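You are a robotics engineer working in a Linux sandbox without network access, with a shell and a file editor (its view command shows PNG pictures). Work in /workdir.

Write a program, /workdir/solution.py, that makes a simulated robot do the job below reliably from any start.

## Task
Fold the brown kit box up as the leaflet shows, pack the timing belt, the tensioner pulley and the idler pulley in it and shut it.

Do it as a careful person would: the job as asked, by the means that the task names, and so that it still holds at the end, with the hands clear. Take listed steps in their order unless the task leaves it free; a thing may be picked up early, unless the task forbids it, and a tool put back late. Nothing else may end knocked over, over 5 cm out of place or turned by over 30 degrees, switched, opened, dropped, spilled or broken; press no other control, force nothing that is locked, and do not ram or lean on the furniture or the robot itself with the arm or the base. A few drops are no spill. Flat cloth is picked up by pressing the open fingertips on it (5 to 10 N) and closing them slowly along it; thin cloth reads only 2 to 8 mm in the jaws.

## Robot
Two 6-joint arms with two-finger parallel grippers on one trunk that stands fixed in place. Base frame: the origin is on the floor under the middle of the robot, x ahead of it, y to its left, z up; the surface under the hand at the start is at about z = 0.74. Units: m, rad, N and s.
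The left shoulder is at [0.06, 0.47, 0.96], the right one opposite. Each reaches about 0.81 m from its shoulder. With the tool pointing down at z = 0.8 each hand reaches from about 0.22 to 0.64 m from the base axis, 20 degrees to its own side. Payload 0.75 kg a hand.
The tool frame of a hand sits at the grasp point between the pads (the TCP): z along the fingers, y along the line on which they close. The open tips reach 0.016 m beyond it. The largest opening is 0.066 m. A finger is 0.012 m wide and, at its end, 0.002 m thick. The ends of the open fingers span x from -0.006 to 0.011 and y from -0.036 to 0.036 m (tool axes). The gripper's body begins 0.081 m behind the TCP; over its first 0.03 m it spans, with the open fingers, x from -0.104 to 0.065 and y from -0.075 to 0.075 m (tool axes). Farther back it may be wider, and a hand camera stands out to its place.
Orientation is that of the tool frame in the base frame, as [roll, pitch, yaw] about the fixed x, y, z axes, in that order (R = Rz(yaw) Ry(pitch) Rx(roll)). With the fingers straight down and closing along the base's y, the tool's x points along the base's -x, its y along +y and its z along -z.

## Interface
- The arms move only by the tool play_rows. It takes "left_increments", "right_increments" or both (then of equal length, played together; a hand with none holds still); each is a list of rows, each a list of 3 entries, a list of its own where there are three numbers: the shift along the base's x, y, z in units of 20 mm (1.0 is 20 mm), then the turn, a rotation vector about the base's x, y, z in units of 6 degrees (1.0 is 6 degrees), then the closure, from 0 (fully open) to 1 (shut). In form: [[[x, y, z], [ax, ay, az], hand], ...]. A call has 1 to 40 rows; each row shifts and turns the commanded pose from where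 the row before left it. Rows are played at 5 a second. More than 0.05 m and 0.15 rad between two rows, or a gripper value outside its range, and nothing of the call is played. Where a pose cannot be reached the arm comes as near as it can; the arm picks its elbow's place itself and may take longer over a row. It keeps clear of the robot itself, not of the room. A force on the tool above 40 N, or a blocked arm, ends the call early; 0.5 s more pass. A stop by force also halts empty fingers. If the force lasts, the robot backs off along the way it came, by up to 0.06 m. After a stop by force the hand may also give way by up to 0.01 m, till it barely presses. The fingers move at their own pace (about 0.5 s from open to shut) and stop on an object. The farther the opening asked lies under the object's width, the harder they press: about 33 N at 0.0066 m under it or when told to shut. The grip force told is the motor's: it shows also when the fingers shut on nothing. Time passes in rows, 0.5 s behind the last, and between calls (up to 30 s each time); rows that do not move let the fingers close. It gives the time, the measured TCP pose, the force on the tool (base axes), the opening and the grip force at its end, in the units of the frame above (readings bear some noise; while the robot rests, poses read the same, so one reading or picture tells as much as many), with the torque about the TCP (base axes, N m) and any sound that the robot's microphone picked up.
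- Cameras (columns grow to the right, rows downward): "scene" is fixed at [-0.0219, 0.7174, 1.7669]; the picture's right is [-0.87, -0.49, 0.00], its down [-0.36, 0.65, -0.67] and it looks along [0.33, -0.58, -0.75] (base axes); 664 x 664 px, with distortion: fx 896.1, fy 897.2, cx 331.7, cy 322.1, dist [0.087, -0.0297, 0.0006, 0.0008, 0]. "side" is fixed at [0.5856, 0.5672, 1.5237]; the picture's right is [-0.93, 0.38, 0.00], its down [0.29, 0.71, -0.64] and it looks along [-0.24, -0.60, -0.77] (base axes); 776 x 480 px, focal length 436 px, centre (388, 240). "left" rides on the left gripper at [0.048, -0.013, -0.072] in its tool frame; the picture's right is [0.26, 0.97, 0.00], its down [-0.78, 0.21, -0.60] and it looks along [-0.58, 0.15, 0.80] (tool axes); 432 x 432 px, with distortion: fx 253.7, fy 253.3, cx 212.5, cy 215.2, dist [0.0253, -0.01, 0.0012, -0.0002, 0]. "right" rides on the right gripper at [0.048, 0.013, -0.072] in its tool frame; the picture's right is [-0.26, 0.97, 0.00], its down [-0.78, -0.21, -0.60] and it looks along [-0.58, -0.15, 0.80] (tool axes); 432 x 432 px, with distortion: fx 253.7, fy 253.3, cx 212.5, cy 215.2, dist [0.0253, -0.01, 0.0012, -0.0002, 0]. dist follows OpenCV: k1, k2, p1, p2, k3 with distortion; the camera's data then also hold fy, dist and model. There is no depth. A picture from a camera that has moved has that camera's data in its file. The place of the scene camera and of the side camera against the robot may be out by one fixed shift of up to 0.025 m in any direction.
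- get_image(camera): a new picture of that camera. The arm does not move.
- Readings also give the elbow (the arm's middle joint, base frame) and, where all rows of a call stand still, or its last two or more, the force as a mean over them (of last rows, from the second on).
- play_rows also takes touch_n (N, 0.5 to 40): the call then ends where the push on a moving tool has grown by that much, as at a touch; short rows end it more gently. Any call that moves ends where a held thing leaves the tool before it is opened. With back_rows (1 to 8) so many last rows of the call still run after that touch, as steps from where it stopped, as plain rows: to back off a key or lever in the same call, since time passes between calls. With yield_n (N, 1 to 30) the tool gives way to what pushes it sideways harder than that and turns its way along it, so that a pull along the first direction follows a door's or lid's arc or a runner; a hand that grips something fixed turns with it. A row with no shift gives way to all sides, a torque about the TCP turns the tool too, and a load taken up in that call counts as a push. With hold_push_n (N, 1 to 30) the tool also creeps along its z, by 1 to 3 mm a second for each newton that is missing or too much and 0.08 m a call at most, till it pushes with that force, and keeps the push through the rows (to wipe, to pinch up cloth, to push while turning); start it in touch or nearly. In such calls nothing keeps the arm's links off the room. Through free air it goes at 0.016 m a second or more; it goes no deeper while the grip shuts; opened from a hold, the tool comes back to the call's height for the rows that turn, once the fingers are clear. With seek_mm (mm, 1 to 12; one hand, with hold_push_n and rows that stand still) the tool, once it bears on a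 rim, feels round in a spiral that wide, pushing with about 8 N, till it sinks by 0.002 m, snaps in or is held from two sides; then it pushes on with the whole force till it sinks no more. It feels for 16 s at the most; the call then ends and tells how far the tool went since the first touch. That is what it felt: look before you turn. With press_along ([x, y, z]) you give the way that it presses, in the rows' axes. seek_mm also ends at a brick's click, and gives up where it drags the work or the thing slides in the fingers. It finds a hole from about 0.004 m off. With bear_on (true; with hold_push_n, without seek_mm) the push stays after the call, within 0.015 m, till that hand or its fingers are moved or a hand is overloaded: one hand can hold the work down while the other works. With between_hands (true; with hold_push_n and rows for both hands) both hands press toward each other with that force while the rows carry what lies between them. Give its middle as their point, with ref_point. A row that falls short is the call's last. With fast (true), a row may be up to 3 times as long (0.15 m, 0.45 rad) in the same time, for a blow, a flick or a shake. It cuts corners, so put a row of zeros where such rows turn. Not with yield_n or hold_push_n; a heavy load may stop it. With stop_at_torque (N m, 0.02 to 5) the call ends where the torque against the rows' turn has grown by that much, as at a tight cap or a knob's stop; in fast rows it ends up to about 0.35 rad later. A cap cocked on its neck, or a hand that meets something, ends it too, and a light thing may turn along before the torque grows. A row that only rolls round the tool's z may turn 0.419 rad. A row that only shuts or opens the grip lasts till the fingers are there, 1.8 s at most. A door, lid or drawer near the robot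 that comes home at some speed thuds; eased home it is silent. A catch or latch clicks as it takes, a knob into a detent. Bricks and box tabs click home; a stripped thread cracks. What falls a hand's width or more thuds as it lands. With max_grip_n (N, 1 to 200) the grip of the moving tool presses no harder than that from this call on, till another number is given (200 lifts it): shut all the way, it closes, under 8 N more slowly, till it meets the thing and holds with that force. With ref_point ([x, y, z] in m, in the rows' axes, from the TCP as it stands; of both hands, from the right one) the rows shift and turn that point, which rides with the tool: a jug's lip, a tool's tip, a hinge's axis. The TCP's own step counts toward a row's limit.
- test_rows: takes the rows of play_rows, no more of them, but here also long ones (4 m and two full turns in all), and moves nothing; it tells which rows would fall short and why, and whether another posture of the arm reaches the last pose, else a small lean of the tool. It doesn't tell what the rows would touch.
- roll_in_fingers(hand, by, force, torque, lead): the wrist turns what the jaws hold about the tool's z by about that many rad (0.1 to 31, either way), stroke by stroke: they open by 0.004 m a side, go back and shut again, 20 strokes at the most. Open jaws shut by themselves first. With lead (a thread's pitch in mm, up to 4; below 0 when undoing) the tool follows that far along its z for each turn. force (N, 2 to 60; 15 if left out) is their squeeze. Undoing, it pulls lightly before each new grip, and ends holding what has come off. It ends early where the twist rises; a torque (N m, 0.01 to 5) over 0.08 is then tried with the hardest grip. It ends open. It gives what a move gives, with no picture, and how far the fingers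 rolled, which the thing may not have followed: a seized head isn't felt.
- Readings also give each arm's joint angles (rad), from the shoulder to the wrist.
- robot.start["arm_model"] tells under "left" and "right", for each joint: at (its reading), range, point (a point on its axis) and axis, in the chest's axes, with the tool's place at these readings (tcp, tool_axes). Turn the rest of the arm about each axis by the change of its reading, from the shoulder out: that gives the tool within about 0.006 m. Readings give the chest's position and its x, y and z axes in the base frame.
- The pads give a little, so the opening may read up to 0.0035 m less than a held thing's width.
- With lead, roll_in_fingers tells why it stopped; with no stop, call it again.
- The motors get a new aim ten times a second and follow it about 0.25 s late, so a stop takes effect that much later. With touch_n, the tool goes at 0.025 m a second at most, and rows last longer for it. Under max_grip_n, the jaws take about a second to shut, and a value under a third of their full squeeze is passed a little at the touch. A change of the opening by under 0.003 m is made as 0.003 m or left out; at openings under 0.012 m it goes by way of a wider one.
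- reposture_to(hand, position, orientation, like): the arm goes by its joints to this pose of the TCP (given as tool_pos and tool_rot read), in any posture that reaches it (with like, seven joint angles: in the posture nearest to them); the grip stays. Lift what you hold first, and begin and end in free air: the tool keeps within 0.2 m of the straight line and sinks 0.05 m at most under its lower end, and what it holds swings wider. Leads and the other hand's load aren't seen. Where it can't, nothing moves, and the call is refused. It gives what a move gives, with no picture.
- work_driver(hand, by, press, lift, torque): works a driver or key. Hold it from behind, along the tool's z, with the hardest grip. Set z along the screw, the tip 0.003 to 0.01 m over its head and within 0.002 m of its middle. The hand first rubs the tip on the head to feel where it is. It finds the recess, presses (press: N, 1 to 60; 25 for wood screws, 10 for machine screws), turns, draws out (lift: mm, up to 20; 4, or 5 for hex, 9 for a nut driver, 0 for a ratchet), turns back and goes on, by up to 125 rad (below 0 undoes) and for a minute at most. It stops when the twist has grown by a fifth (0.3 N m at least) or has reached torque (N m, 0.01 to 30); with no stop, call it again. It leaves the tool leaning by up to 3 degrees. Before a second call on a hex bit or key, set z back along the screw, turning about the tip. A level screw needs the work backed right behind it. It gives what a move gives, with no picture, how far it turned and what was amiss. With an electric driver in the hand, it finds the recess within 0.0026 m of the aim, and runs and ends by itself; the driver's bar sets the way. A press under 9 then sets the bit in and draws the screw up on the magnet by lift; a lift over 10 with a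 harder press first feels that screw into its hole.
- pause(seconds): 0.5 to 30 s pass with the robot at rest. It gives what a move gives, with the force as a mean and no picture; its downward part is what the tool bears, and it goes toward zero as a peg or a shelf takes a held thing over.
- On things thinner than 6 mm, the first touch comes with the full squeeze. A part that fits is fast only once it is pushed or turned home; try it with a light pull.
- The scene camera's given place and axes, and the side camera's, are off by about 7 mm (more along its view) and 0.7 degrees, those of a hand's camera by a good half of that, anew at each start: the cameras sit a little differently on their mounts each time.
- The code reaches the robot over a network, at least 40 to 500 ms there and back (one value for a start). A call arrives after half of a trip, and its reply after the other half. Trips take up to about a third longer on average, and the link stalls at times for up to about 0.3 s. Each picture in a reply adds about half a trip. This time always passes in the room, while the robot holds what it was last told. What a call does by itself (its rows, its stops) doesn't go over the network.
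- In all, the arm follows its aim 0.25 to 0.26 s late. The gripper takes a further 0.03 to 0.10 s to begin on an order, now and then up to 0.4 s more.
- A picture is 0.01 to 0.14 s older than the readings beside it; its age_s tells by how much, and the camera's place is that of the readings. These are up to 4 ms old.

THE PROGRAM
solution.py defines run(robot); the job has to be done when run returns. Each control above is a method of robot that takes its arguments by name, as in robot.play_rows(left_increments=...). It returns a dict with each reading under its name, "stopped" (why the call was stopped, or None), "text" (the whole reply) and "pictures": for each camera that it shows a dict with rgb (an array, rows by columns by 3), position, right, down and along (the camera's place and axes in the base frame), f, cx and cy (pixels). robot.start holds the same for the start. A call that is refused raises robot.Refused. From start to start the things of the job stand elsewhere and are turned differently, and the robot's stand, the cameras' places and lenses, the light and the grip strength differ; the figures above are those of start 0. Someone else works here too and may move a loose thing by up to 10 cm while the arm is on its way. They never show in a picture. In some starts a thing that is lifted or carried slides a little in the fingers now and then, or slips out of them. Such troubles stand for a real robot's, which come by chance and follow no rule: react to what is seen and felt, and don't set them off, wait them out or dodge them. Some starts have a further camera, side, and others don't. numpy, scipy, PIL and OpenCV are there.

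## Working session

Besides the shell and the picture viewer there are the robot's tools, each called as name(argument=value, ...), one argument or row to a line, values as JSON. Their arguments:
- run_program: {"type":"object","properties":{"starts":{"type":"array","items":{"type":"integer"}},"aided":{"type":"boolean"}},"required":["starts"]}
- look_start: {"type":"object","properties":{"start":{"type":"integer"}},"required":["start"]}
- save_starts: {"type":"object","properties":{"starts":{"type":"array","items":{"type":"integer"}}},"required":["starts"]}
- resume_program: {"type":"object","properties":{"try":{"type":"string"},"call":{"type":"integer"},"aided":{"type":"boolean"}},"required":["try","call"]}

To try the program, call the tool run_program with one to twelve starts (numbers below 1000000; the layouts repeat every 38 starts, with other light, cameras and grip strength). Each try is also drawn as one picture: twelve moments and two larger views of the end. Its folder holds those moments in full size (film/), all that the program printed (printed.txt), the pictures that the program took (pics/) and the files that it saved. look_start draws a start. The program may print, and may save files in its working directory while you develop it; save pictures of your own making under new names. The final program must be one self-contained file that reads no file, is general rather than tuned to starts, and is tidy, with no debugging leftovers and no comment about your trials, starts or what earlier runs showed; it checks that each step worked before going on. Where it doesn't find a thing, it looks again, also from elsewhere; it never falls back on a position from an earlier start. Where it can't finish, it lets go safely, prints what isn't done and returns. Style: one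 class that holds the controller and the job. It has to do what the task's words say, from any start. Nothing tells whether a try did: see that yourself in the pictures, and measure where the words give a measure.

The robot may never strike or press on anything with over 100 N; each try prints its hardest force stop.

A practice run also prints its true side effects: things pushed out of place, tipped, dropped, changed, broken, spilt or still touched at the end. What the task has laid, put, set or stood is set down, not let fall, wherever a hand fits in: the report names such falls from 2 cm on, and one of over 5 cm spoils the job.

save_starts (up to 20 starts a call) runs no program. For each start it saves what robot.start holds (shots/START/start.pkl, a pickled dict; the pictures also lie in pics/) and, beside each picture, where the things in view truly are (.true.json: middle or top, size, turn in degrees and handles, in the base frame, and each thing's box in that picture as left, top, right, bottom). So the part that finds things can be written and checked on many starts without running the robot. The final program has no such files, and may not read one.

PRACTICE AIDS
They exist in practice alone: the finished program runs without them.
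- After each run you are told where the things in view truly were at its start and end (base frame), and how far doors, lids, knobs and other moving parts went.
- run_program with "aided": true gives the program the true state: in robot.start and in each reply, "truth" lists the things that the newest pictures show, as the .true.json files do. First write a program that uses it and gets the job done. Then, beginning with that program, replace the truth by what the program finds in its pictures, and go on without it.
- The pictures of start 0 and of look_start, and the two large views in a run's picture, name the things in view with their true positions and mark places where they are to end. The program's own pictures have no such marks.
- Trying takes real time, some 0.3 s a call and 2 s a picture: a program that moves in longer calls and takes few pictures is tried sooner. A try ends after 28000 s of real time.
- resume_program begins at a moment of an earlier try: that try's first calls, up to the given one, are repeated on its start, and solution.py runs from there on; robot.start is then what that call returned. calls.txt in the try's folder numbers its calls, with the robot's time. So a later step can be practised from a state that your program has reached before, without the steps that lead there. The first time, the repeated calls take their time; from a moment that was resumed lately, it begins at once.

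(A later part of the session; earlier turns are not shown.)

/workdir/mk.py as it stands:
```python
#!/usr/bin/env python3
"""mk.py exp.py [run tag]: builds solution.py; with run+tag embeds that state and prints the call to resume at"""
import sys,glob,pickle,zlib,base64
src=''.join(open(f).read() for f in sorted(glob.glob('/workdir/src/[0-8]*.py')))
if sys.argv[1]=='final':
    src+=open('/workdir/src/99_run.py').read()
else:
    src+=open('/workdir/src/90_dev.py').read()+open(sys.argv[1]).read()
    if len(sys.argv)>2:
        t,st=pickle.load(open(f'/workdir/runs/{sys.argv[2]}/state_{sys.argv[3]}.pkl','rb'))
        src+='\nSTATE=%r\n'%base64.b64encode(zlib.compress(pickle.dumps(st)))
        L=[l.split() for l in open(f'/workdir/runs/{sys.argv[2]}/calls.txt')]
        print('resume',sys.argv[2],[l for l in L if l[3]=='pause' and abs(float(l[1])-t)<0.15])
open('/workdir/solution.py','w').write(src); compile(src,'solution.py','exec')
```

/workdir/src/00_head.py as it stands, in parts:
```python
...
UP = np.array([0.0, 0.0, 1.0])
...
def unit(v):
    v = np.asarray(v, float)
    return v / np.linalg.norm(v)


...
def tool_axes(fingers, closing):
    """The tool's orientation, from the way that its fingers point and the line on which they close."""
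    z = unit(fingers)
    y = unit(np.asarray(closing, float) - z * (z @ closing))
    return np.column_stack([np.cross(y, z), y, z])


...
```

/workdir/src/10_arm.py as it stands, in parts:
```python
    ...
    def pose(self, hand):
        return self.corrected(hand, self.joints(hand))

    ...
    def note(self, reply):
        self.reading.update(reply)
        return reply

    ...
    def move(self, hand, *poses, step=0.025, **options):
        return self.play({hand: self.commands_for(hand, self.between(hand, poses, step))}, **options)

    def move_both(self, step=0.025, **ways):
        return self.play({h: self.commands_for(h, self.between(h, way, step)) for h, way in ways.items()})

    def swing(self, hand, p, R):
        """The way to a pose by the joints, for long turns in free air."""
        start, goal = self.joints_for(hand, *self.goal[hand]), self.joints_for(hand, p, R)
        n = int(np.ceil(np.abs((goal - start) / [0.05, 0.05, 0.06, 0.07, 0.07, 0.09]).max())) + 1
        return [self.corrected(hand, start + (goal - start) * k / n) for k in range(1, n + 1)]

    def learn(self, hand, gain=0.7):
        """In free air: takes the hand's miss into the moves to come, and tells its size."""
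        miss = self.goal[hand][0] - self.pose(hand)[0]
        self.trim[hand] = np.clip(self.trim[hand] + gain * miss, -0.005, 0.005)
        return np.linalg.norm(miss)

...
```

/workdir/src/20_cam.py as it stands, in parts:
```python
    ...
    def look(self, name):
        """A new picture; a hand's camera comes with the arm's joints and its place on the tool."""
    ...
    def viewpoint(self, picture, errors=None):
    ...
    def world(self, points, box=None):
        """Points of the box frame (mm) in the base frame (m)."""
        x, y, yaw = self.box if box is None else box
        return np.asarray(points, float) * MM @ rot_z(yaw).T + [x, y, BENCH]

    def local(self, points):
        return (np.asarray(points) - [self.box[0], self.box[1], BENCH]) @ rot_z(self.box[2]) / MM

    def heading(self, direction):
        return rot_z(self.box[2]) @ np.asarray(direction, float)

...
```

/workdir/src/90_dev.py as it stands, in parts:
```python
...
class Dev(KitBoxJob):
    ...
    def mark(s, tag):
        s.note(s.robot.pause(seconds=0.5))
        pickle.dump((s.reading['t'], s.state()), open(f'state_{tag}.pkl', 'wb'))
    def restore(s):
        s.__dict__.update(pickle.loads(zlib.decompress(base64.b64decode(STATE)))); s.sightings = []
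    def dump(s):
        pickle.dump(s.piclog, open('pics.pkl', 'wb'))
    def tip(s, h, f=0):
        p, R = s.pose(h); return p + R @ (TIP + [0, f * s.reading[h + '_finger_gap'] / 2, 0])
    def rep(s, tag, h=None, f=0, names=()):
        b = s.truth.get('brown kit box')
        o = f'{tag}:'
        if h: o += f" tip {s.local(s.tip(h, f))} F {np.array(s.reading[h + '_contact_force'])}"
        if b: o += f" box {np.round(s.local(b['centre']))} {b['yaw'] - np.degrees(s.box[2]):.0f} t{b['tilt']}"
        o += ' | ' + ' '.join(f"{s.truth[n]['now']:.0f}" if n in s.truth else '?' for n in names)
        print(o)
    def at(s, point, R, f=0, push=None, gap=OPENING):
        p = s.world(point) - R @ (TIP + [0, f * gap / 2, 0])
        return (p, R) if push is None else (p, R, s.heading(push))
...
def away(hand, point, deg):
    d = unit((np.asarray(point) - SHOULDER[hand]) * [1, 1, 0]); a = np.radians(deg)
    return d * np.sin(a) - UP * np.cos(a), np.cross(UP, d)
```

```bash
cd /workdir && cat > exp/e8.py <<'EOF'
def experiment(s):
    s.restore()
    N=('left side','left front ear','left back ear')
    H=(-50,30)
    RL=tool_axes(*away('left',s.world((*H,0)),20))
    a=np.radians(20); RR=tool_axes(s.heading([0,np.sin(a),-np.cos(a)]),s.heading([0,1,0]))
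    s.closure['left']=1
    U=-117; f=-1
    s.move_both(left=s.swing('left',*s.at((*H,60),RL))+[s.at((*H,12),RL)],right=s.swing('right',*s.at((U,-156,60),RR,f))+[s.at((U,-156,12),RR,f)])
    s.learn('left'); s.move('left',s.at((*H,4.5),RL))
    s.move('left',s.at((*H,4.5),RL,0,(0,0,-8)),s.at((*H,4.5),RL,0,(0,0,-14))); s.rep('F','left')
    s.learn('right')
    s.look('scene')
    for w in (6,2):
        s.move('right',s.at((U,-152,w),RR,f)); s.rep(w,'right',f,N); s.learn('right',0.5)
    for F in (1,2,3,5):
        s.move('right',s.at((U,-152,0),RR,f,(0,0,-F))); s.rep(F,'right',f,N)
    w0=s.local(s.tip('right',f))[2]
    s.look('right')
    for F in (3,5,7,9):
        s.move('right',s.at((U,-149,w0),RR,f,(0,F,-3))); s.rep(F,'right',f,N)
    s.look('right')
    for F in (2,1,0):
        s.move('right',s.at((U,-149,w0),RR,f,(0,9,-F))); s.rep(F,'right',f,N)
    for ang in (1,2,3,5,10,15,20,25,30,35,40,45):
        d=np.array([0,-np.cos(np.radians(ang)),np.sin(np.radians(ang))])
        s.move('right',s.at(np.array([U,-88.2,w0])+60.8*d,RR,f,-9*d),step=0.002); s.rep(ang,'right',f,N)
    s.look('right'); s.look('scene')
    s.move('right',s.at(np.array([U,-88.2,0.5])+75*d,RR,f)); s.rep('off','right',f,N)
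    for k in range(2):
        s.note(s.robot.pause(seconds=5)); s.rep('wait','right',f,N)
    s.mark('ear')
EOF
./mk.py exp/e8.py 014_start1 cal
```

```text
resume 014_start1 [['33', '73.2', 's', 'pause']]
```

resume_program(
  try="014_start1",
  call=33,
  aided=true,
)

```text
start 1: the program ran to its end; ended at 124 s after 37 calls; force stops 0; side effects: kit box is still touched; picture: runs/015_start1/film.png
truly, at the start (base frame, m): brown kit box middle [0.435, -0.091, 0.741], turned -3.0 degrees; timing belt middle [0.381, 0.353, 0.751], turned -1.0 degrees; brown kit box inside top [0.435, -0.089, 0.743], turned -3.0 degrees; tensioner pulley middle [0.606, -0.284, 0.751], turned -124.0 degrees; idler pulley middle [0.423, -0.333, 0.751], turned -152.0 degrees; brown kit box left front ear middle [0.308, -0.201, 0.741], turned to -0.0 degrees (shut 90.0, open 0.0); brown kit box wall top middle [0.427, -0.234, 0.741], turned to -0.0 degrees (shut 90.0, open 0.0); brown kit box front wall middle [0.428, -0.207, 0.741], turned to -0.0 degrees (shut 90.0, open 0.0); brown kit box inner wall middle [0.425, -0.261, 0.741], turned to 0.0 degrees (shut 90.0, open 0.0); brown kit box left side middle [0.315, -0.084, 0.741], turned to 0.0 degrees (shut 90.0, open 0.0); brown kit box left back ear middle [0.322, 0.031, 0.741], turned to 0.0 degrees (shut 90.0, open 0.0); brown kit box right front ear middle [0.549, -0.216, 0.741], turned to -0.0 degrees (shut 90.0, open 0.0); brown kit box left lid wing middle [0.339, 0.145, 0.741], turned to 0.0 degrees (shut 90.0, open 0.0); brown kit box right side middle [0.556, -0.098, 0.741], turned to 0.0 degrees (shut 90.0, open 0.0); brown kit box back wall middle [0.442, 0.024, 0.741], turned to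 -0.0 degrees (shut 90.0, open 0.0); brown kit box lid middle [0.449, 0.135, 0.741], turned to 0.0 degrees (shut 90.0, open 0.0)
truly, at the end (base frame, m): brown kit box middle [0.436, -0.088, 0.741], turned -4.0 degrees; timing belt middle [0.381, 0.353, 0.751], turned -1.0 degrees; brown kit box inside top [0.436, -0.087, 0.743], turned -4.0 degrees; tensioner pulley middle [0.606, -0.284, 0.751], turned -124.0 degrees; idler pulley middle [0.423, -0.333, 0.751], turned -152.0 degrees; brown kit box left side middle [0.316, -0.08, 0.742], turned to 0.0 degrees (shut 90.0, open 0.0); brown kit box left front ear middle [0.308, -0.198, 0.743], turned to 2.8 degrees (shut 90.0, open 0.0); brown kit box back wall middle [0.444, 0.027, 0.741], turned to 0.0 degrees (shut 90.0, open 0.0); brown kit box left back ear middle [0.324, 0.034, 0.742], turned to 0.0 degrees (shut 90.0, open 0.0); brown kit box front wall middle [0.429, -0.204, 0.742], turned to 0.0 degrees (shut 90.0, open 0.0); brown kit box wall top middle [0.427, -0.231, 0.742], turned to -0.0 degrees (shut 90.0, open 0.0); brown kit box inner wall middle [0.425, -0.258, 0.742], turned to -0.0 degrees (shut 90.0, open 0.0); brown kit box right side middle [0.557, -0.096, 0.742], turned to 0.0 degrees (shut 90.0, open 0.0); brown kit box right back ear middle [0.564, 0.019, 0.742], turned to 0.0 degrees (shut 90.0, open 0.0); brown kit box lid middle [0.451, 0.137, 0.742], turned to -0.0 degrees (shut 90.0, open 0.0); brown kit box left lid wing middle [0.341, 0.148, 0.742], turned to 0.0 degrees (shut 90.0, open 0.0)
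truly, parts that move: brown kit box left front ear turns from 90 (shut) to 0 (open) degrees: -0 at the start, -0 to 15.5 on the way, 2.8 at the end; brown kit box wall top turns from 90 (shut) to 0 (open) degrees: -0 at the start, -0 to -0 on the way, -0 at the end; brown kit box front wall turns from 90 (shut) to 0 (open) degrees: -0 at the start, -0 to -0 on the way, 0 at the end; brown kit box inner wall turns from 90 (shut) to 0 (open) degrees: 0 at the start, 0 to 0 on the way, -0 at the end; brown kit box left side turns from 90 (shut) to 0 (open) degrees: 0 at the start, 0 to 0.1 on the way, 0 at the end; brown kit box left back ear turns from 90 (shut) to 0 (open) degrees: 0 at the start, 0 to 0 on the way, 0 at the end; brown kit box right front ear turns from 90 (shut) to 0 (open) degrees: -0 at the start, -0 to -0 on the way, -0 at the end; brown kit box left lid wing turns from 90 (shut) to 0 (open) degrees: 0 at the start, 0 to 0 on the way, 0 at the end
F: tip [-49.1  28.1   5.1] F [-1.6  2.3 10.5] box [4. 0. 1.] 1 t0 | 
6: tip [-116.7 -153.1    6.6] F [-2.4 -2.4  2.6] box [4. 0. 1.] 1 t0 | 0 0 0
2: tip [-116.2 -151.9    1.6] F [-2.8 -2.   2.3] box [4. 0. 1.] 1 t0 | 0 0 0
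1: tip [-115.7 -151.     0.4] F [ 0.2 -1.   1.2] box [4. 0. 1.] 1 t0 | 0 0 0
2: tip [-116.1 -151.1    0.2] F [ 0.8 -1.5  3.2] box [4. 0. 1.] 1 t0 | 0 0 0
3: tip [-116.1 -151.     0.1] F [ 1.8 -1.2  5.3] box [4. 0. 1.] 1 t0 | 0 0 0
5: tip [-116.  -151.1    0.1] F [2.5 0.4 6.6] box [4. 0. 1.] 1 t0 | 0 0 0
3: tip [-117.  -149.1    0.2] F [-2.2 -4.   1.8] box [4. 0. 1.] -0 t0 | 0 -0 0
5: tip [-117.  -147.4    0.1] F [-2.7 -6.3  3.8] box [4. 1. 1.] -0 t0 | 0 -0 0
7: tip [-117.1 -147.5    0. ] F [-3.6 -7.2  2.2] box [4. 1. 1.] -0 t0 | 0 -0 0
9: tip [-117.  -147.4    0.3] F [-5.5 -8.5  2.4] box [4. 1. 1.] -0 t0 | 0 0 0
2: tip [-117.  -147.3    0.3] F [-4.6 -7.4  2.8] box [4. 1. 1.] -0 t0 | 0 0 0
1: tip [-117.  -147.4    0.3] F [-4.9 -7.8  1.3] box [4. 1. 1.] -0 t0 | 0 0 0
0: tip [-117.2 -145.9    0.8] F [-5.4 -8.6  0.6] box [5. 3. 1.] -0 t0 | 0 0 0
1: tip [-117.2 -146.     1.9] F [-2.9 -6.3 -4. ] box [5. 3. 1.] -0 t0 | 0 2 0
2: tip [-117.2 -145.9    2.3] F [-2.1 -6.2 -3.8] box [5. 3. 1.] -0 t0 | 0 2 0
3: tip [-117.  -145.5    4. ] F [-2.3 -7.4 -4.1] box [5. 3. 1.] -0 t0 | 0 4 0
5: tip [-116.7 -145.5    6.1] F [-2.5 -5.7 -3.9] box [5. 3. 1.] -0 t0 | 0 6 0
10: tip [-116.7 -144.6   11.3] F [-2.8 -5.7 -3.9] box [5. 3. 1.] -0 t0 | 0 11 0
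15: tip [-116.1 -143.4   16.4] F [-2.  -4.2 -3.8] box [5. 3. 1.] -0 t0 | 0 16 0
20: tip [-116.4 -137.3   23.9] F [-0.3 -1.5 -3.8] box [5. 3. 1.] -0 t0 | 0 3 0
25: tip [-116.2 -135.9   27. ] F [ 0.8 -0.9 -3.3] box [5. 3. 1.] -0 t0 | 0 3 0
30: tip [-117.6 -134.2   30.7] F [-0.3 -1.4 -3.4] box [5. 3. 1.] -0 t0 | 0 3 0
35: tip [-117.4 -133.    35.3] F [ 0.4 -0.4 -4.8] box [5. 3. 1.] -0 t0 | 0 3 0
40: tip [-118.5 -131.    38.2] F [ 0.4 -0.6 -4.6] box [5. 3. 1.] -0 t0 | 0 3 0
45: tip [-118.6 -129.5   40.5] F [ 0.6 -0.5 -3.7] box [5. 3. 1.] -0 t0 | 0 3 0
off: tip [-115.1 -140.    54.9] F [ 3.   3.6 -2.3] box [5. 3. 1.] -0 t0 | 0 3 0
wait: tip [-115.6 -140.8   55. ] F [ 2.6  3.  -2.8] box [5. 3. 1.] -0 t0 | 0 3 0
wait: tip [-115.8 -141.4   55.3] F [ 2.4  2.6 -2. ] box [5. 3. 1.] -0 t0 | 0 3 0
```

```bash
cd /workdir && cat > exp/e10.py <<'EOF'
def experiment(s):
    s.restore()
    N=('left side','left front ear','left back ear')
    s.box[:2]=s.world((1,3,0))[:2]
    def ori(a): a=np.radians(a); return tool_axes(s.heading([0,np.sin(a),-np.cos(a)]),s.heading([0,1,0]))
    RR=ori(45); U=-120; f=-1
    s.move('right',s.at((U,-160,40),RR,f),s.at((U,-156,10),RR,f)); s.learn('right')
    s.look('scene')
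    for w in (4,1):
        s.move('right',s.at((U,-154,w),RR,f)); s.rep(w,'right',f,N); s.learn('right',0.5)
    for v in (-150,-147,-144):
        s.move('right',s.at((U,v,0.5),RR,f)); s.rep(v,'right',f,N)
    s.look('right')
    s.move('right',s.at((U,-141,4),RR,f)); s.rep(v,'right',f,N)
    s.move('right',s.at((U,-135,8),RR,f)); s.rep(v,'right',f,N)
    def arc(a,r=45,off=1.5):
        a=np.radians(a); return np.array([U,-88.2,1.5])+r*np.array([0,-np.cos(a),np.sin(a)])-off*np.array([0,np.sin(a),np.cos(a)])
    cur=10
    for top in (30,45,60,90,115):
        s.move('right',*[s.at(arc(a),ori(max(45,0)),f) for a in np.arange(cur,top+1,5)]); s.rep(('to',top),'right',f,N)
        if top in (45,90): s.look('right'); s.look('scene')
        cur=max(10,top-45)
        s.move('right',*[s.at(arc(a),RR,f) for a in np.arange(top,cur-1,-5)]); s.rep('   back','right',f,N)
    for k in range(3):
        s.note(s.robot.pause(seconds=10)); s.rep('wait','right',f,N)
    s.mark('ear2')
EOF
./mk.py exp/e10.py 015_start1 ear
```

```text
resume 015_start1 [['70', '123.6', 's', 'pause']]
```

resume_program(
  try="015_start1",
  call=70,
  aided=true,
)

```text
start 1: the program ran to its end; ended at 192 s after 28 calls; force stops 0; side effects: kit box is still touched; kit box left front ear is still touched; picture: runs/016_start1/film.png
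truly, at the start (base frame, m): brown kit box middle [0.435, -0.091, 0.741], turned -3.0 degrees; timing belt middle [0.381, 0.353, 0.751], turned -1.0 degrees; brown kit box inside top [0.435, -0.089, 0.743], turned -3.0 degrees; tensioner pulley middle [0.606, -0.284, 0.751], turned -124.0 degrees; idler pulley middle [0.423, -0.333, 0.751], turned -152.0 degrees; brown kit box left front ear middle [0.308, -0.201, 0.741], turned to -0.0 degrees (shut 90.0, open 0.0); brown kit box wall top middle [0.427, -0.234, 0.741], turned to -0.0 degrees (shut 90.0, open 0.0); brown kit box front wall middle [0.428, -0.207, 0.741], turned to -0.0 degrees (shut 90.0, open 0.0); brown kit box inner wall middle [0.425, -0.261, 0.741], turned to 0.0 degrees (shut 90.0, open 0.0); brown kit box left side middle [0.315, -0.084, 0.741], turned to 0.0 degrees (shut 90.0, open 0.0); brown kit box left back ear middle [0.322, 0.031, 0.741], turned to 0.0 degrees (shut 90.0, open 0.0); brown kit box right front ear middle [0.549, -0.216, 0.741], turned to -0.0 degrees (shut 90.0, open 0.0); brown kit box left lid wing middle [0.339, 0.145, 0.741], turned to 0.0 degrees (shut 90.0, open 0.0); brown kit box right side middle [0.556, -0.098, 0.741], turned to 0.0 degrees (shut 90.0, open 0.0); brown kit box back wall middle [0.442, 0.024, 0.741], turned to -0.0 degrees (shut 90.0, open 0.0); brown kit box lid middle [0.449, 0.135, 0.741], turned to 0.0 degrees (shut 90.0, open 0.0)
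truly, at the end (base frame, m): brown kit box middle [0.436, -0.089, 0.741], turned -4.0 degrees; timing belt middle [0.381, 0.353, 0.751], turned -1.0 degrees; brown kit box inside top [0.436, -0.087, 0.743], turned -4.0 degrees; tensioner pulley middle [0.606, -0.284, 0.751], turned -124.0 degrees; idler pulley middle [0.423, -0.333, 0.751], turned -152.0 degrees; brown kit box left front ear middle [0.309, -0.178, 0.769], turned to 71.2 degrees (shut 90.0, open 0.0); brown kit box left side middle [0.316, -0.08, 0.742], turned to 0.0 degrees (shut 90.0, open 0.0); brown kit box back wall middle [0.444, 0.027, 0.741], turned to 0.0 degrees (shut 90.0, open 0.0); brown kit box left back ear middle [0.324, 0.035, 0.742], turned to 0.0 degrees (shut 90.0, open 0.0); brown kit box front wall middle [0.428, -0.204, 0.742], turned to 0.0 degrees (shut 90.0, open 0.0); brown kit box wall top middle [0.426, -0.231, 0.742], turned to -0.0 degrees (shut 90.0, open 0.0); brown kit box inner wall middle [0.424, -0.258, 0.742], turned to -0.0 degrees (shut 90.0, open 0.0); brown kit box right side middle [0.557, -0.097, 0.742], turned to 0.0 degrees (shut 90.0, open 0.0); brown kit box right back ear middle [0.564, 0.018, 0.742], turned to 0.0 degrees (shut 90.0, open 0.0); brown kit box lid middle [0.452, 0.137, 0.742], turned to -0.0 degrees (shut 90.0, open 0.0); brown kit box left lid wing middle [0.342, 0.148, 0.742], turned to 0.0 degrees (shut 90.0, open 0.0)
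truly, parts that move: brown kit box left front ear turns from 90 (shut) to 0 (open) degrees: -0 at the start, -0 to 114.3 on the way, 71.2 at the end; brown kit box wall top turns from 90 (shut) to 0 (open) degrees: -0 at the start, -0 to -0 on the way, -0 at the end; brown kit box front wall turns from 90 (shut) to 0 (open) degrees: -0 at the start, -0 to -0 on the way, 0 at the end; brown kit box inner wall turns from 90 (shut) to 0 (open) degrees: 0 at the start, 0 to 0 on the way, -0 at the end; brown kit box left side turns from 90 (shut) to 0 (open) degrees: 0 at the start, 0 to 0.2 on the way, 0 at the end; brown kit box left back ear turns from 90 (shut) to 0 (open) degrees: 0 at the start, 0 to 0 on the way, 0 at the end; brown kit box right front ear turns from 90 (shut) to 0 (open) degrees: -0 at the start, -0 to -0 on the way, -0 at the end; brown kit box left lid wing turns from 90 (shut) to 0 (open) degrees: 0 at the start, 0 to 0 on the way, 0 at the end
4: tip [-120.3 -154.7    3.5] F [-2.7 -1.9  3.8] box [4. 0. 1.] -0 t0 | 0 3 0
1: tip [-120.4 -153.9    1.1] F [-3.  -4.1  6.9] box [4. 0. 1.] -0 t0 | 0 3 0
-150: tip [-120.2 -153.6    1. ] F [ -8.3 -12.   16.9] box [4. 0. 1.] -0 t0 | 0 3 0
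-147: tip [-120.  -153.2    1.2] F [ -8.6 -15.3  19.1] box [4. 0. 1.] -0 t0 | 0 3 0
-144: tip [-119.9 -153.1    1. ] F [-11.8 -18.6  21.5] box [4. 0. 1.] -0 t0 | 0 3 0
-144: tip [-119.4 -143.8    3.3] F [-1.5 -1.4 -4. ] box [4. 0. 1.] -0 t0 | 0 8 0
-144: tip [-120.2 -136.7    7. ] F [-0.3 -1.5 -3.3] box [4. 0. 1.] -0 t0 | 0 16 0
('to', 30): tip [-120.5 -129.    21.2] F [ 0.1 -1.  -4.5] box [4. 0. 1.] -0 t0 | 0 31 0
   back: tip [-119.  -132.4    8.1] F [0.5 0.2 2.2] box [4. 0. 1.] -0 t0 | 0 19 0
('to', 45): tip [-119.2 -121.5   31.4] F [ 0.1 -2.  -3.6] box [4. 0. 1.] -0 t0 | 0 44 0
   back: tip [-118.2 -131.3    8.7] F [0.7 0.4 2.2] box [4. 0. 1.] -0 t0 | 0 20 0
('to', 60): tip [-119.5 -112.9   38.7] F [ 0.1 -1.3 -4.9] box [4. 0. 1.] -0 t0 | 0 59 0
   back: tip [-119.7 -131.3   12.5] F [0.3 1.  2.2] box [4. 0. 1.] -0 t0 | 0 28 0
('to', 90): tip [-118.7  -90.9   45.5] F [-2.7 -3.4  1.3] box [4. 0. 1.] -0 t0 | 0 89 0
   back: tip [-118.8 -119.6   33.7] F [0.4 0.2 1.9] box [4. 0. 1.] -0 t0 | 0 48 0
('to', 115): tip [-118.1  -70.6   42.7] F [-1.5 -3.6  3.6] box [4. 0. 1.] -0 t0 | 0 114 0
   back: tip [-117.7 -103.1   43.6] F [ 3.1  1.8 -2. ] box [4. 0. 1.] -0 t0 | 0 73 0
wait: tip [-118.2 -103.9   43.8] F [ 1.9  1.4 -2. ] box [ 4. -0.  1.] -0 t0 | 0 72 0
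wait: tip [-118.3 -104.4   44.1] F [0.4 0.6 0.1] box [ 4. -0.  1.] -0 t0 | 0 71 0
wait: tip [-118.1 -104.9   44.1] F [ 0.9  1.4 -0.9] box [ 4. -0.  1.] -0 t0 | 0 71 0
```

```bash
cd /workdir && cat > exp/e10.py <<'EOF'
def experiment(s):
    s.restore()
    N=('left side','left front ear','left back ear')
    def ori(a): a=np.radians(a); return tool_axes(s.heading([0,np.sin(a),-np.cos(a)]),s.heading([0,1,0]))
    RR=ori(45); U=-120; f=-1
    s.look('scene')
    def arc(a,r=45,off=1.5):
        a=np.radians(a); return np.array([U,-88.2,1.5])+r*np.array([0,-np.cos(a),np.sin(a)])-off*np.array([0,np.sin(a),np.cos(a)])
    for a in (55,40,25,10):
        s.move('right',s.at(arc(a),RR,f)); s.rep(a,'right',f,N)
    for k in range(2):
        s.note(s.robot.pause(seconds=10)); s.rep('wait','right',f,N)
    for top,wait in ((115,20),(140,0),(160,0),(172,0),(172,20)):
        s.move('right',*[s.at(arc(a),RR,f) for a in np.arange(12,top+1,10)],s.at(arc(top),RR,f)); s.rep(('to',top),'right',f,N)
        if wait: s.note(s.robot.pause(seconds=wait))
        s.move('right',*[s.at(arc(a),RR,f) for a in np.arange(top,9,-10)]); s.rep('   back','right',f,N)
        s.note(s.robot.pause(seconds=5)); s.rep('   wait','right',f,N)
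    s.mark('ear3')
EOF
./mk.py exp/e10.py 016_start1 ear2
```

```text
resume 016_start1 [['98', '192.4', 's', 'pause']]
```

resume_program(
  try="016_start1",
  call=98,
  aided=true,
)

```text
start 1: the program ran to its end; ended at 326 s after 25 calls; force stops 0; side effects: kit box is still touched; picture: runs/017_start1/film.png
truly, at the start (base frame, m): brown kit box middle [0.435, -0.091, 0.741], turned -3.0 degrees; timing belt middle [0.381, 0.353, 0.751], turned -1.0 degrees; brown kit box inside top [0.435, -0.089, 0.743], turned -3.0 degrees; tensioner pulley middle [0.606, -0.284, 0.751], turned -124.0 degrees; idler pulley middle [0.423, -0.333, 0.751], turned -152.0 degrees; brown kit box left front ear middle [0.308, -0.201, 0.741], turned to -0.0 degrees (shut 90.0, open 0.0); brown kit box wall top middle [0.427, -0.234, 0.741], turned to -0.0 degrees (shut 90.0, open 0.0); brown kit box front wall middle [0.428, -0.207, 0.741], turned to -0.0 degrees (shut 90.0, open 0.0); brown kit box inner wall middle [0.425, -0.261, 0.741], turned to 0.0 degrees (shut 90.0, open 0.0); brown kit box left side middle [0.315, -0.084, 0.741], turned to 0.0 degrees (shut 90.0, open 0.0); brown kit box left back ear middle [0.322, 0.031, 0.741], turned to 0.0 degrees (shut 90.0, open 0.0); brown kit box right front ear middle [0.549, -0.216, 0.741], turned to -0.0 degrees (shut 90.0, open 0.0); brown kit box left lid wing middle [0.339, 0.145, 0.741], turned to 0.0 degrees (shut 90.0, open 0.0); brown kit box right side middle [0.556, -0.098, 0.741], turned to 0.0 degrees (shut 90.0, open 0.0); brown kit box back wall middle [0.442, 0.024, 0.741], turned to -0.0 degrees (shut 90.0, open 0.0); brown kit box lid middle [0.449, 0.135, 0.741], turned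 to 0.0 degrees (shut 90.0, open 0.0)
truly, at the end (base frame, m): brown kit box middle [0.436, -0.089, 0.741], turned -4.0 degrees; timing belt middle [0.381, 0.353, 0.751], turned -1.0 degrees; brown kit box inside top [0.436, -0.087, 0.743], turned -4.0 degrees; tensioner pulley middle [0.606, -0.284, 0.751], turned -124.0 degrees; idler pulley middle [0.423, -0.333, 0.751], turned -152.0 degrees; brown kit box left front ear middle [0.31, -0.162, 0.77], turned to 103.8 degrees (shut 90.0, open 0.0); brown kit box left side middle [0.316, -0.081, 0.741], turned to 0.0 degrees (shut 90.0, open 0.0); brown kit box back wall middle [0.444, 0.026, 0.741], turned to 0.0 degrees (shut 90.0, open 0.0); brown kit box left back ear middle [0.324, 0.034, 0.742], turned to 0.0 degrees (shut 90.0, open 0.0); brown kit box front wall middle [0.428, -0.205, 0.742], turned to 0.0 degrees (shut 90.0, open 0.0); brown kit box wall top middle [0.426, -0.232, 0.742], turned to -0.0 degrees (shut 90.0, open 0.0); brown kit box inner wall middle [0.424, -0.259, 0.742], turned to -0.0 degrees (shut 90.0, open 0.0); brown kit box right side middle [0.556, -0.097, 0.742], turned to 0.0 degrees (shut 90.0, open 0.0); brown kit box right back ear middle [0.564, 0.017, 0.742], turned to 0.0 degrees (shut 90.0, open 0.0); brown kit box lid middle [0.452, 0.137, 0.741], turned to -0.0 degrees (shut 90.0, open 0.0); brown kit box left lid wing middle [0.342, 0.148, 0.742], turned to 0.0 degrees (shut 90.0, open 0.0)
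truly, parts that move: brown kit box left front ear turns from 90 (shut) to 0 (open) degrees: -0 at the start, -0 to 172 on the way, 103.8 at the end; brown kit box wall top turns from 90 (shut) to 0 (open) degrees: -0 at the start, -0 to -0 on the way, -0 at the end; brown kit box front wall turns from 90 (shut) to 0 (open) degrees: -0 at the start, -0 to -0 on the way, 0 at the end; brown kit box inner wall turns from 90 (shut) to 0 (open) degrees: 0 at the start, 0 to 0 on the way, -0 at the end; brown kit box left side turns from 90 (shut) to 0 (open) degrees: 0 at the start, 0 to 0.2 on the way, 0 at the end; brown kit box left back ear turns from 90 (shut) to 0 (open) degrees: 0 at the start, 0 to 0 on the way, 0 at the end; brown kit box right front ear turns from 90 (shut) to 0 (open) degrees: -0 at the start, -0 to -0 on the way, -0 at the end; brown kit box left lid wing turns from 90 (shut) to 0 (open) degrees: 0 at the start, 0 to 0 on the way, 0 at the end
55: tip [-118.4 -112.5   37.4] F [0.1 1.7 1.4] box [ 4. -0.  1.] -0 t0 | 0 59 0
40: tip [-120.  -121.4   29.5] F [0.3 1.3 1.9] box [ 4. -0.  1.] -0 t0 | 0 58 0
25: tip [-118.5 -128.4   19.6] F [1.1 1.  2.1] box [ 4. -0.  1.] -0 t0 | 0 58 0
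10: tip [-120.2 -132.     7.9] F [-0.6 -0.4  4. ] box [ 4. -0.  1.] -0 t0 | 0 58 0
wait: tip [-120.1 -132.5    7.5] F [-1.1 -0.3  2.6] box [ 4. -0.  1.] -0 t0 | 0 58 0
wait: tip [-119.9 -132.9    7.1] F [ 0.  -0.4  1.5] box [ 4. -0.  1.] -0 t0 | 0 58 0
('to', 115): tip [-118.3  -71.6   42.7] F [-1.7 -3.8  2.4] box [ 4. -0.  1.] -0 t0 | 0 114 0
   back: tip [-119.  -130.6   11.4] F [0.1 0.6 2.1] box [ 4. -0.  1.] -0 t0 | 0 68 0
   wait: tip [-119.2 -131.6   10.6] F [0.8 0.8 1.6] box [ 4. -0.  1.] -0 t0 | 0 68 0
('to', 140): tip [-119.   -56.7   31.1] F [-2.2 -3.   3.7] box [ 4. -0.  1.] -0 t0 | 0 138 0
   back: tip [-119.3 -132.4    7.3] F [-0.5  0.5  1.6] box [ 4. -0.  1.] -0 t0 | 0 74 0
   wait: tip [-119.9 -132.9    7. ] F [0.2 1.  0.9] box [ 4. -0.  1.] -0 t0 | 0 74 0
('to', 160): tip [-119.4  -47.    17.9] F [-1.1 -3.   3.7] box [ 4. -0.  1.] -0 t0 | 0 160 0
   back: tip [-118.6 -132.5    8.2] F [-0.3  0.   3.1] box [ 4. -0.  1.] -0 t0 | 0 83 0
   wait: tip [-118.9 -133.4    7.5] F [-0.3  1.3  2.4] box [ 4. -0.  1.] -0 t0 | 0 83 0
('to', 172): tip [-118.8  -45.7    9.3] F [-2.4 -3.6  4.4] box [ 4. -0.  1.] -0 t0 | -0 172 0
   back: tip [-118.6 -131.5    8.6] F [1.3 1.  2.3] box [ 4. -0.  1.] -0 t0 | -0 87 0
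   wait: tip [-118.9 -132.7    7.3] F [-0.4 -0.4  1.1] box [ 4. -0.  1.] -0 t0 | 0 85 0
('to', 172): tip [-119.7  -44.7    9.4] F [-2.1 -3.6  3. ] box [ 4. -0.  1.] -0 t0 | 0 172 0
   back: tip [-118.3 -132.     8. ] F [1.2 1.9 2.2] box [ 4. -0.  1.] -0 t0 | 0 104 0
   wait: tip [-118.7 -132.5    7. ] F [0.9 0.4 1.5] box [ 4. -0.  1.] -0 t0 | 0 104 0
```

```bash
cd /workdir && cat > exp/e11.py <<'EOF'
def experiment(s):
    s.restore()
    N=('left side','front wall','wall top','inner wall')
    H=(-30,10)
    RL=tool_axes(*away('left',s.world((*H,0)),25))
    s.closure['left']=1
    def ori(d,a):
        a=np.radians(a); return tool_axes(s.heading(d*np.sin(a)-UP*np.cos(a)),s.heading(d if d[1]>0.5 else -d))
    s.move('left',*s.swing('left',*s.at((*H,60),RL)),s.at((*H,12),RL))
    s.learn('left'); s.move('left',s.at((*H,5),RL))
    s.move('left',s.at((*H,5),RL,0,(0,0,-8)),s.at((*H,5),RL,0,(0,0,-22))); s.rep('F','left')
    s.look('scene')
    for E,d,L,f,lean,PF in (((-144.7,-20,0),(1,0,0),48,1,6,10),((0,-193.4,0),(0,1,0),100,-1,10,8)):
        E=np.array(E,float); d=np.array(d,float); RR=ori(d,lean)
        s.move('right',*s.swing('right',*s.at(E-8*d+UP*60,RR,f)),s.at(E-8*d+UP*10,RR,f)); s.learn('right')
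        for top in (3,6,10,20):
            s.move('right',s.at(E-4*d+UP*3,RR,f)); s.learn('right',0.5)
            s.move('right',s.at(E-4*d,RR,f,-3*UP)); s.rep('down','right',f,N)
            E[2]=s.local(s.tip('right',f))[2]
            s.move('right',s.at(E,RR,f,3*d-2*UP),s.at(E,RR,f,PF*d-2*UP)); s.rep('push','right',f,N)
            def arc(h):
                a=np.arcsin(h/L); r=-d*np.cos(a)+UP*np.sin(a); return E+L*d+L*r,r
            for lo,hi in ((0,top/2),(top/2,top)):
                s.move('right',*[s.at(arc(h)[0],RR,f,-PF*arc(h)[1]) for h in np.linspace(lo,hi,4)]); s.rep(('  up',hi),'right',f,N)
            p,r=arc(top)
            s.move('right',s.at(p,RR,f,-3*r),s.at(p+8*r,RR,f)); s.rep('  off','right',f,N)
            s.move('right',s.at(E-8*d+UP*6,RR,f))
        s.move('right',s.at(E-8*d+UP*60,RR,f))
EOF
./mk.py exp/e11.py 014_start1 cal
```

```text
resume 014_start1 [['33', '73.2', 's', 'pause']]
```

resume_program(
  try="014_start1",
  call=33,
  aided=true,
)

```text
start 1: the program crashed; ended at 120 s after 40 calls; force stops 1, the hardest at 51 N; side effects: kit box is still touched; picture: runs/018_start1/film.png
truly, at the start (base frame, m): brown kit box middle [0.435, -0.091, 0.741], turned -3.0 degrees; timing belt middle [0.381, 0.353, 0.751], turned -1.0 degrees; brown kit box inside top [0.435, -0.089, 0.743], turned -3.0 degrees; tensioner pulley middle [0.606, -0.284, 0.751], turned -124.0 degrees; idler pulley middle [0.423, -0.333, 0.751], turned -152.0 degrees; brown kit box left front ear middle [0.308, -0.201, 0.741], turned to -0.0 degrees (shut 90.0, open 0.0); brown kit box wall top middle [0.427, -0.234, 0.741], turned to -0.0 degrees (shut 90.0, open 0.0); brown kit box front wall middle [0.428, -0.207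, 0.741], turned to -0.0 degrees (shut 90.0, open 0.0); brown kit box inner wall middle [0.425, -0.261, 0.741], turned to 0.0 degrees (shut 90.0, open 0.0); brown kit box left side middle [0.315, -0.084, 0.741], turned to 0.0 degrees (shut 90.0, open 0.0); brown kit box left back ear middle [0.322, 0.031, 0.741], turned to 0.0 degrees (shut 90.0, open 0.0); brown kit box right front ear middle [0.549, -0.216, 0.741], turned to -0.0 degrees (shut 90.0, open 0.0); brown kit box left lid wing middle [0.339, 0.145, 0.741], turned to 0.0 degrees (shut 90.0, open 0.0); brown kit box right side middle [0.556, -0.098, 0.741], turned to 0.0 degrees (shut 90.0, open 0.0); brown kit box back wall middle [0.442, 0.024, 0.741], turned to -0.0 degrees (shut 90.0, open 0.0); brown kit box lid middle [0.449, 0.135, 0.741], turned to 0.0 degrees (shut 90.0, open 0.0)
truly, at the end (base frame, m): brown kit box middle [0.439, -0.091, 0.742], turned -3.0 degrees; timing belt middle [0.381, 0.353, 0.751], turned -1.0 degrees; brown kit box inside top [0.439, -0.089, 0.743], turned -3.0 degrees; tensioner pulley middle [0.606, -0.284, 0.751], turned -124.0 degrees; idler pulley middle [0.423, -0.333, 0.751], turned -152.0 degrees; brown kit box left side middle [0.318, -0.084, 0.742], turned to 0.0 degrees (shut 90.0, open 0.0); brown kit box back wall middle [0.445, 0.025, 0.741], turned to -0.0 degrees (shut 90.0, open 0.0); brown kit box front wall middle [0.432, -0.207, 0.742], turned to 0.0 degrees (shut 90.0, open 0.0); brown kit box left back ear middle [0.325, 0.031, 0.742], turned to 0.0 degrees (shut 90.0, open 0.0); brown kit box left front ear middle [0.311, -0.201, 0.742], turned to 0.0 degrees (shut 90.0, open 0.0); brown kit box right side middle [0.559, -0.098, 0.742], turned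 to 0.0 degrees (shut 90.0, open 0.0); brown kit box wall top middle [0.43, -0.234, 0.742], turned to -0.0 degrees (shut 90.0, open 0.0); brown kit box right back ear middle [0.566, 0.017, 0.742], turned to 0.0 degrees (shut 90.0, open 0.0); brown kit box inner wall middle [0.429, -0.261, 0.742], turned to -0.0 degrees (shut 90.0, open 0.0); brown kit box right front ear middle [0.552, -0.215, 0.742], turned to 0.0 degrees (shut 90.0, open 0.0); brown kit box lid middle [0.452, 0.135, 0.741], turned to 0.0 degrees (shut 90.0, open 0.0)
truly, parts that move: brown kit box left front ear turns from 90 (shut) to 0 (open) degrees: -0 at the start, -0 to -0 on the way, 0 at the end; brown kit box wall top turns from 90 (shut) to 0 (open) degrees: -0 at the start, -0 to -0 on the way, -0 at the end; brown kit box front wall turns from 90 (shut) to 0 (open) degrees: -0 at the start, -0 to -0 on the way, 0 at the end; brown kit box inner wall turns from 90 (shut) to 0 (open) degrees: 0 at the start, 0 to 0 on the way, -0 at the end; brown kit box left side turns from 90 (shut) to 0 (open) degrees: 0 at the start, 0 to 0 on the way, 0 at the end; brown kit box left back ear turns from 90 (shut) to 0 (open) degrees: 0 at the start, 0 to 0 on the way, 0 at the end; brown kit box right front ear turns from 90 (shut) to 0 (open) degrees: -0 at the start, -0 to -0 on the way, 0 at the end; brown kit box left lid wing turns from 90 (shut) to 0 (open) degrees: 0 at the start, 0 to 0 on the way, 0 at the end
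   >> right hand out of reach, approached as far as the arm can: row 1 (row 1: the arm would meet the other arm; short by 0.005 m and 0.035 rad) | hardest press of base, trunk or arm so far: 34 N | stops so far: 12, the hardest at 51 N
stopped: None
   >> hardest press of base, trunk or arm so far: 34 N | stops so far: 13, the hardest at 51 N | stopped in row 1 (left hand): the arm was blocked (forearm on the other arm); the commanded pose is now the measured one
stopped: stopped in row 1 (left hand): the arm was blocked (forearm on the other arm); the commanded pose is now the measured one
   >> right hand out of reach, approached as far as the arm can: row 1 (row 1: the arm would meet the other arm; short by 0.015 m and 0.122 rad) | hardest press of base, trunk or arm so far: 34 N | stops so far: 13, the hardest at 51 N
stopped: None
down: tip [-75.9 -24.8  95.8] F [0.8 1.1 0.7] box [8. 1. 2.] 1 t0 | 0 0 -0 -0
   >> right hand out of reach, approached as far as the arm can: row 1 (row 1: the arm would meet the other arm; short by 0.018 m and 0.14 rad) | hardest press of base, trunk or arm so far: 34 N | stops so far: 13, the hardest at 51 N
stopped: None
push: tip [-75.9 -24.8  95.7] F [ 0.8  1.2 -0.6] box [8. 1. 2.] 1 t0 | 0 0 -0 -0
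Traceback (most recent call last):
  File "solution.py", line 469, in run
    try: experiment(s)
         ~~~~~~~~~~^^^
  File "solution.py", line 497, in experiment
    s.move('right',*[s.at(arc(h)[0],RR,f,-PF*arc(h)[1]) for h in np.linspace(lo,hi,4)]); s.rep(('  up',hi),'right',f,N)
    ~~~~~~^^^^^^^^^^^^^^^^^^^^^^^^^^^^^^^^^^^^^^^^^^^^^^^^^^^^^^^^^^^^^^^^^^^^^^^^^^^^^
  File "solution.py", line 202, in move
    return self.play({hand: self.commands_for(hand, self.between(hand, poses, step))}, **options)
           ~~~~~~~~~^^^^^^^^^^^^^^^^^^^^^^^^^^^^^^^^^^^^^^^^^^^^^^^^^^^^^^^^^^^^^^^^^^^^^^^^^^^^^
  File "solution.py", line 182, in play
    reply = self.note(self.robot.play_rows(**rows, **options))
                      ~~~~~~~~~~~~~~~~~~~~^^^^^^^^^^^^^^^^^^^
Refused: row 1 steps farther than a row can; nothing moved
```

```bash
cd /workdir && ls runs/018_start1/film; head -12 runs/018_start1/printed.txt | cut -c1-260
```

```text
00_71s.png
01_82s.png
02_85s.png
03_85s.png
04_91s.png
05_96s.png
06_101s.png
07_107s.png
08_113s.png
09_113s.png
10_119s.png
11_120s.png
F: tip [-30.4   8.9   5.5] F [-1.6  2.1 25.2] box [ 5. -0.  1.] 1 t0 | 
   >> right hand out of reach, approached as far as the arm can: row 21 (row 21: the arm would meet the other arm; short by 0.007 m and 0.017 rad) | the left wrist leant on something, up to 34 N | hardest press of base, trunk or arm so far: 33 N
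stopped: None
   >> right hand out of reach, approached as far as the arm can: row 1 (row 1: the arm would meet the other arm; short by 0.023 m and 0.052 rad) | the left wrist leant on something, up to 33 N | hardest press of base, trunk or arm so far: 33 N
stopped: None
   >> right hand out of reach, approached as far as the arm can: row 1 (row 1: the arm would meet the other arm; short by 0.02 m and 0.035 rad) | the left wrist leant on something, up to 32 N | hardest press of base, trunk or arm so far: 33 N
stopped: None
down: tip [-111.3  -52.1   84.7] F [ -8.  -28.5  16.1] box [ 6. -0.  1.] 1 t0 | 0 0 -0 -0
   >> right hand out of reach, approached as far as the arm can: row 1 (row 1: the arm would meet the other arm; short by 0.024 m and 0.07 rad) | the left wrist leant on something, up to 36 N | hardest press of base, trunk or arm so far: 34 N | stops so far: 1
stopped: stopped in row 2 (left hand): the force on the tool passed its limit at 51 N (the readings are from after the stop) (hand on the other arm); the commanded pose is now the measured one
push: tip [-109.9  -50.8   85.8] F [ 0.4 -0.1  0.2] box [7. 1. 2.] 1 t0 | 0 0 -0 -0
   >> the left forearm leant on something, up to 16 N | hardest press of base, trunk or arm so far: 34 N | stops so far: 1, the hardest at 51 N
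```

View /workdir/runs/018_start1/film.png

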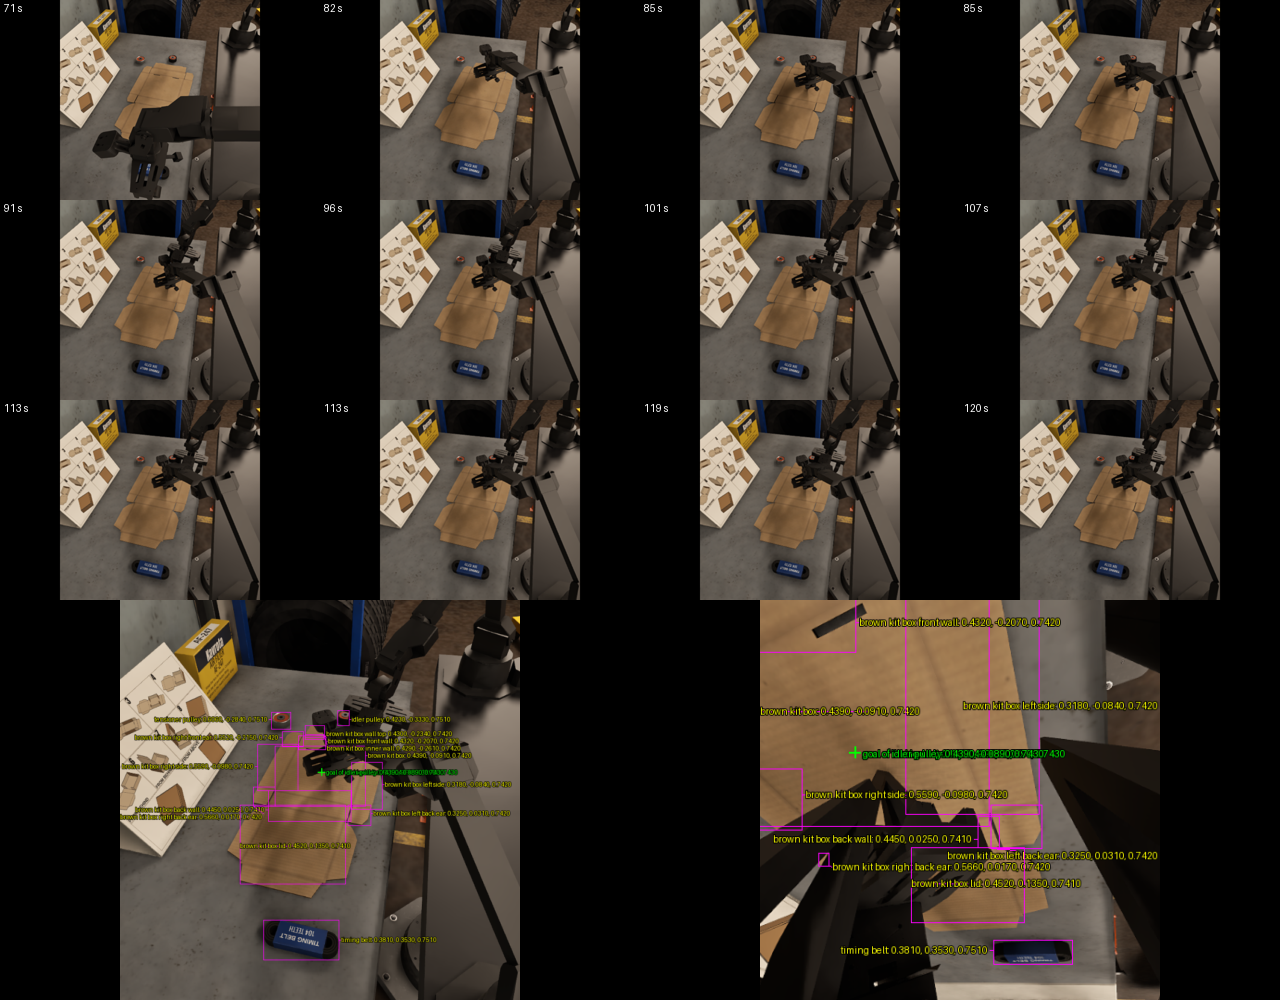

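```bash
cd /workdir && cat > exp/e12.py <<'EOF'
def experiment(s):
    s.restore()
    d=unit([0.5,0.86,0]); t=np.cross(UP,d)
    P=np.array([0.41,0.12,0.83])
    pic=s.look('right')
    def campose(C,along):
        along=unit(along); right=unit(np.cross(along,UP)); A=np.column_stack([right,np.cross(along,right),along])
        R=A@pic['axes'].T; return C-R@pic['position'],R
    out=[]
    for dist,h,dn in ((0.19,0.06,0.15),(0.28,0.14,0.1)):
        p,R=campose(P-d*dist+UP*h,d-UP*dn)
        for k,(y,cl) in enumerate(((t,0),(t,1),(d,1),(-d,0))):
            s.closure['left']=cl
            RL=tool_axes(-UP,y)
            s.move('left',*s.swing('left',P,RL),(P,RL),(P,RL),(P,RL))
            if k==0: s.move('right',*s.swing('right',p,R))
            q=s.look('right'); out.append((q,s.viewpoint(q),s.pose('left')))
    pickle.dump(out,open('hand.pkl','wb'))
EOF
./mk.py exp/e12.py 014_start1 cal
```

```text
resume 014_start1 [['33', '73.2', 's', 'pause']]
```

resume_program(
  try="014_start1",
  call=33,
  aided=true,
)

```text
start 1: the program ran to its end; ended at 137 s after 21 calls; force stops 0; side effects: none; picture: runs/019_start1/film.png
truly, at the start (base frame, m): brown kit box middle [0.435, -0.091, 0.741], turned -3.0 degrees; timing belt middle [0.381, 0.353, 0.751], turned -1.0 degrees; brown kit box inside top [0.435, -0.089, 0.743], turned -3.0 degrees; tensioner pulley middle [0.606, -0.284, 0.751], turned -124.0 degrees; idler pulley middle [0.423, -0.333, 0.751], turned -152.0 degrees; brown kit box left front ear middle [0.308, -0.201, 0.741], turned to -0.0 degrees (shut 90.0, open 0.0); brown kit box wall top middle [0.427, -0.234, 0.741], turned to -0.0 degrees (shut 90.0, open 0.0); brown kit box front wall middle [0.428,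 -0.207, 0.741], turned to -0.0 degrees (shut 90.0, open 0.0); brown kit box inner wall middle [0.425, -0.261, 0.741], turned to 0.0 degrees (shut 90.0, open 0.0); brown kit box left side middle [0.315, -0.084, 0.741], turned to 0.0 degrees (shut 90.0, open 0.0); brown kit box left back ear middle [0.322, 0.031, 0.741], turned to 0.0 degrees (shut 90.0, open 0.0); brown kit box right front ear middle [0.549, -0.216, 0.741], turned to -0.0 degrees (shut 90.0, open 0.0); brown kit box left lid wing middle [0.339, 0.145, 0.741], turned to 0.0 degrees (shut 90.0, open 0.0); brown kit box right side middle [0.556, -0.098, 0.741], turned to 0.0 degrees (shut 90.0, open 0.0); brown kit box back wall middle [0.442, 0.024, 0.741], turned to -0.0 degrees (shut 90.0, open 0.0); brown kit box lid middle [0.449, 0.135, 0.741], turned to 0.0 degrees (shut 90.0, open 0.0)
truly, at the end (base frame, m): brown kit box middle [0.435, -0.089, 0.741], turned -4.0 degrees; timing belt middle [0.381, 0.353, 0.751], turned -1.0 degrees; brown kit box inside top [0.435, -0.088, 0.743], turned -4.0 degrees; tensioner pulley middle [0.606, -0.284, 0.751], turned -124.0 degrees; idler pulley middle [0.423, -0.333, 0.751], turned -152.0 degrees; brown kit box lid middle [0.451, 0.136, 0.742], turned to -0.0 degrees (shut 90.0, open 0.0); brown kit box left lid wing middle [0.34, 0.147, 0.742], turned to 0.0 degrees (shut 90.0, open 0.0); brown kit box back wall middle [0.443, 0.026, 0.742], turned to 0.0 degrees (shut 90.0, open 0.0); brown kit box left back ear middle [0.323, 0.034, 0.742], turned to 0.0 degrees (shut 90.0, open 0.0); brown kit box lid flap middle [0.458, 0.242, 0.741], turned to 0.0 degrees (shut 90.0, open 0.0); brown kit box right lid wing middle [0.561, 0.132, 0.742], turned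 to 0.0 degrees (shut 90.0, open 0.0); brown kit box right back ear middle [0.563, 0.017, 0.742], turned to 0.0 degrees (shut 90.0, open 0.0); brown kit box left side middle [0.315, -0.081, 0.742], turned to 0.0 degrees (shut 90.0, open 0.0); brown kit box right side middle [0.555, -0.098, 0.741], turned to -0.0 degrees (shut 90.0, open 0.0); brown kit box left front ear middle [0.307, -0.198, 0.742], turned to 0.0 degrees (shut 90.0, open 0.0); brown kit box front wall middle [0.427, -0.205, 0.742], turned to 0.0 degrees (shut 90.0, open 0.0)
truly, parts that move: brown kit box left front ear turns from 90 (shut) to 0 (open) degrees: -0 at the start, -0 to -0 on the way, 0 at the end; brown kit box wall top turns from 90 (shut) to 0 (open) degrees: -0 at the start, -0 to -0 on the way, -0 at the end; brown kit box front wall turns from 90 (shut) to 0 (open) degrees: -0 at the start, -0 to -0 on the way, 0 at the end; brown kit box inner wall turns from 90 (shut) to 0 (open) degrees: 0 at the start, 0 to 0 on the way, 0 at the end; brown kit box left side turns from 90 (shut) to 0 (open) degrees: 0 at the start, 0 to 0 on the way, 0 at the end; brown kit box left back ear turns from 90 (shut) to 0 (open) degrees: 0 at the start, 0 to 0 on the way, 0 at the end; brown kit box right front ear turns from 90 (shut) to 0 (open) degrees: -0 at the start, -0 to -0 on the way, -0 at the end; brown kit box left lid wing turns from 90 (shut) to 0 (open) degrees: 0 at the start, 0 to 0 on the way, 0 at the end
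   >> right hand out of reach, approached as far as the arm can: row 6 (row 6: joint 4 at its end (1 is at the shoulder); short by 0.006 m and 0.035 rad)
stopped: None
   >> right hand out of reach, approached as far as the arm can: row 6 (row 6: joint 4 at its end (1 is at the shoulder); short by 0.013 m and 0.017 rad)
stopped: None
```

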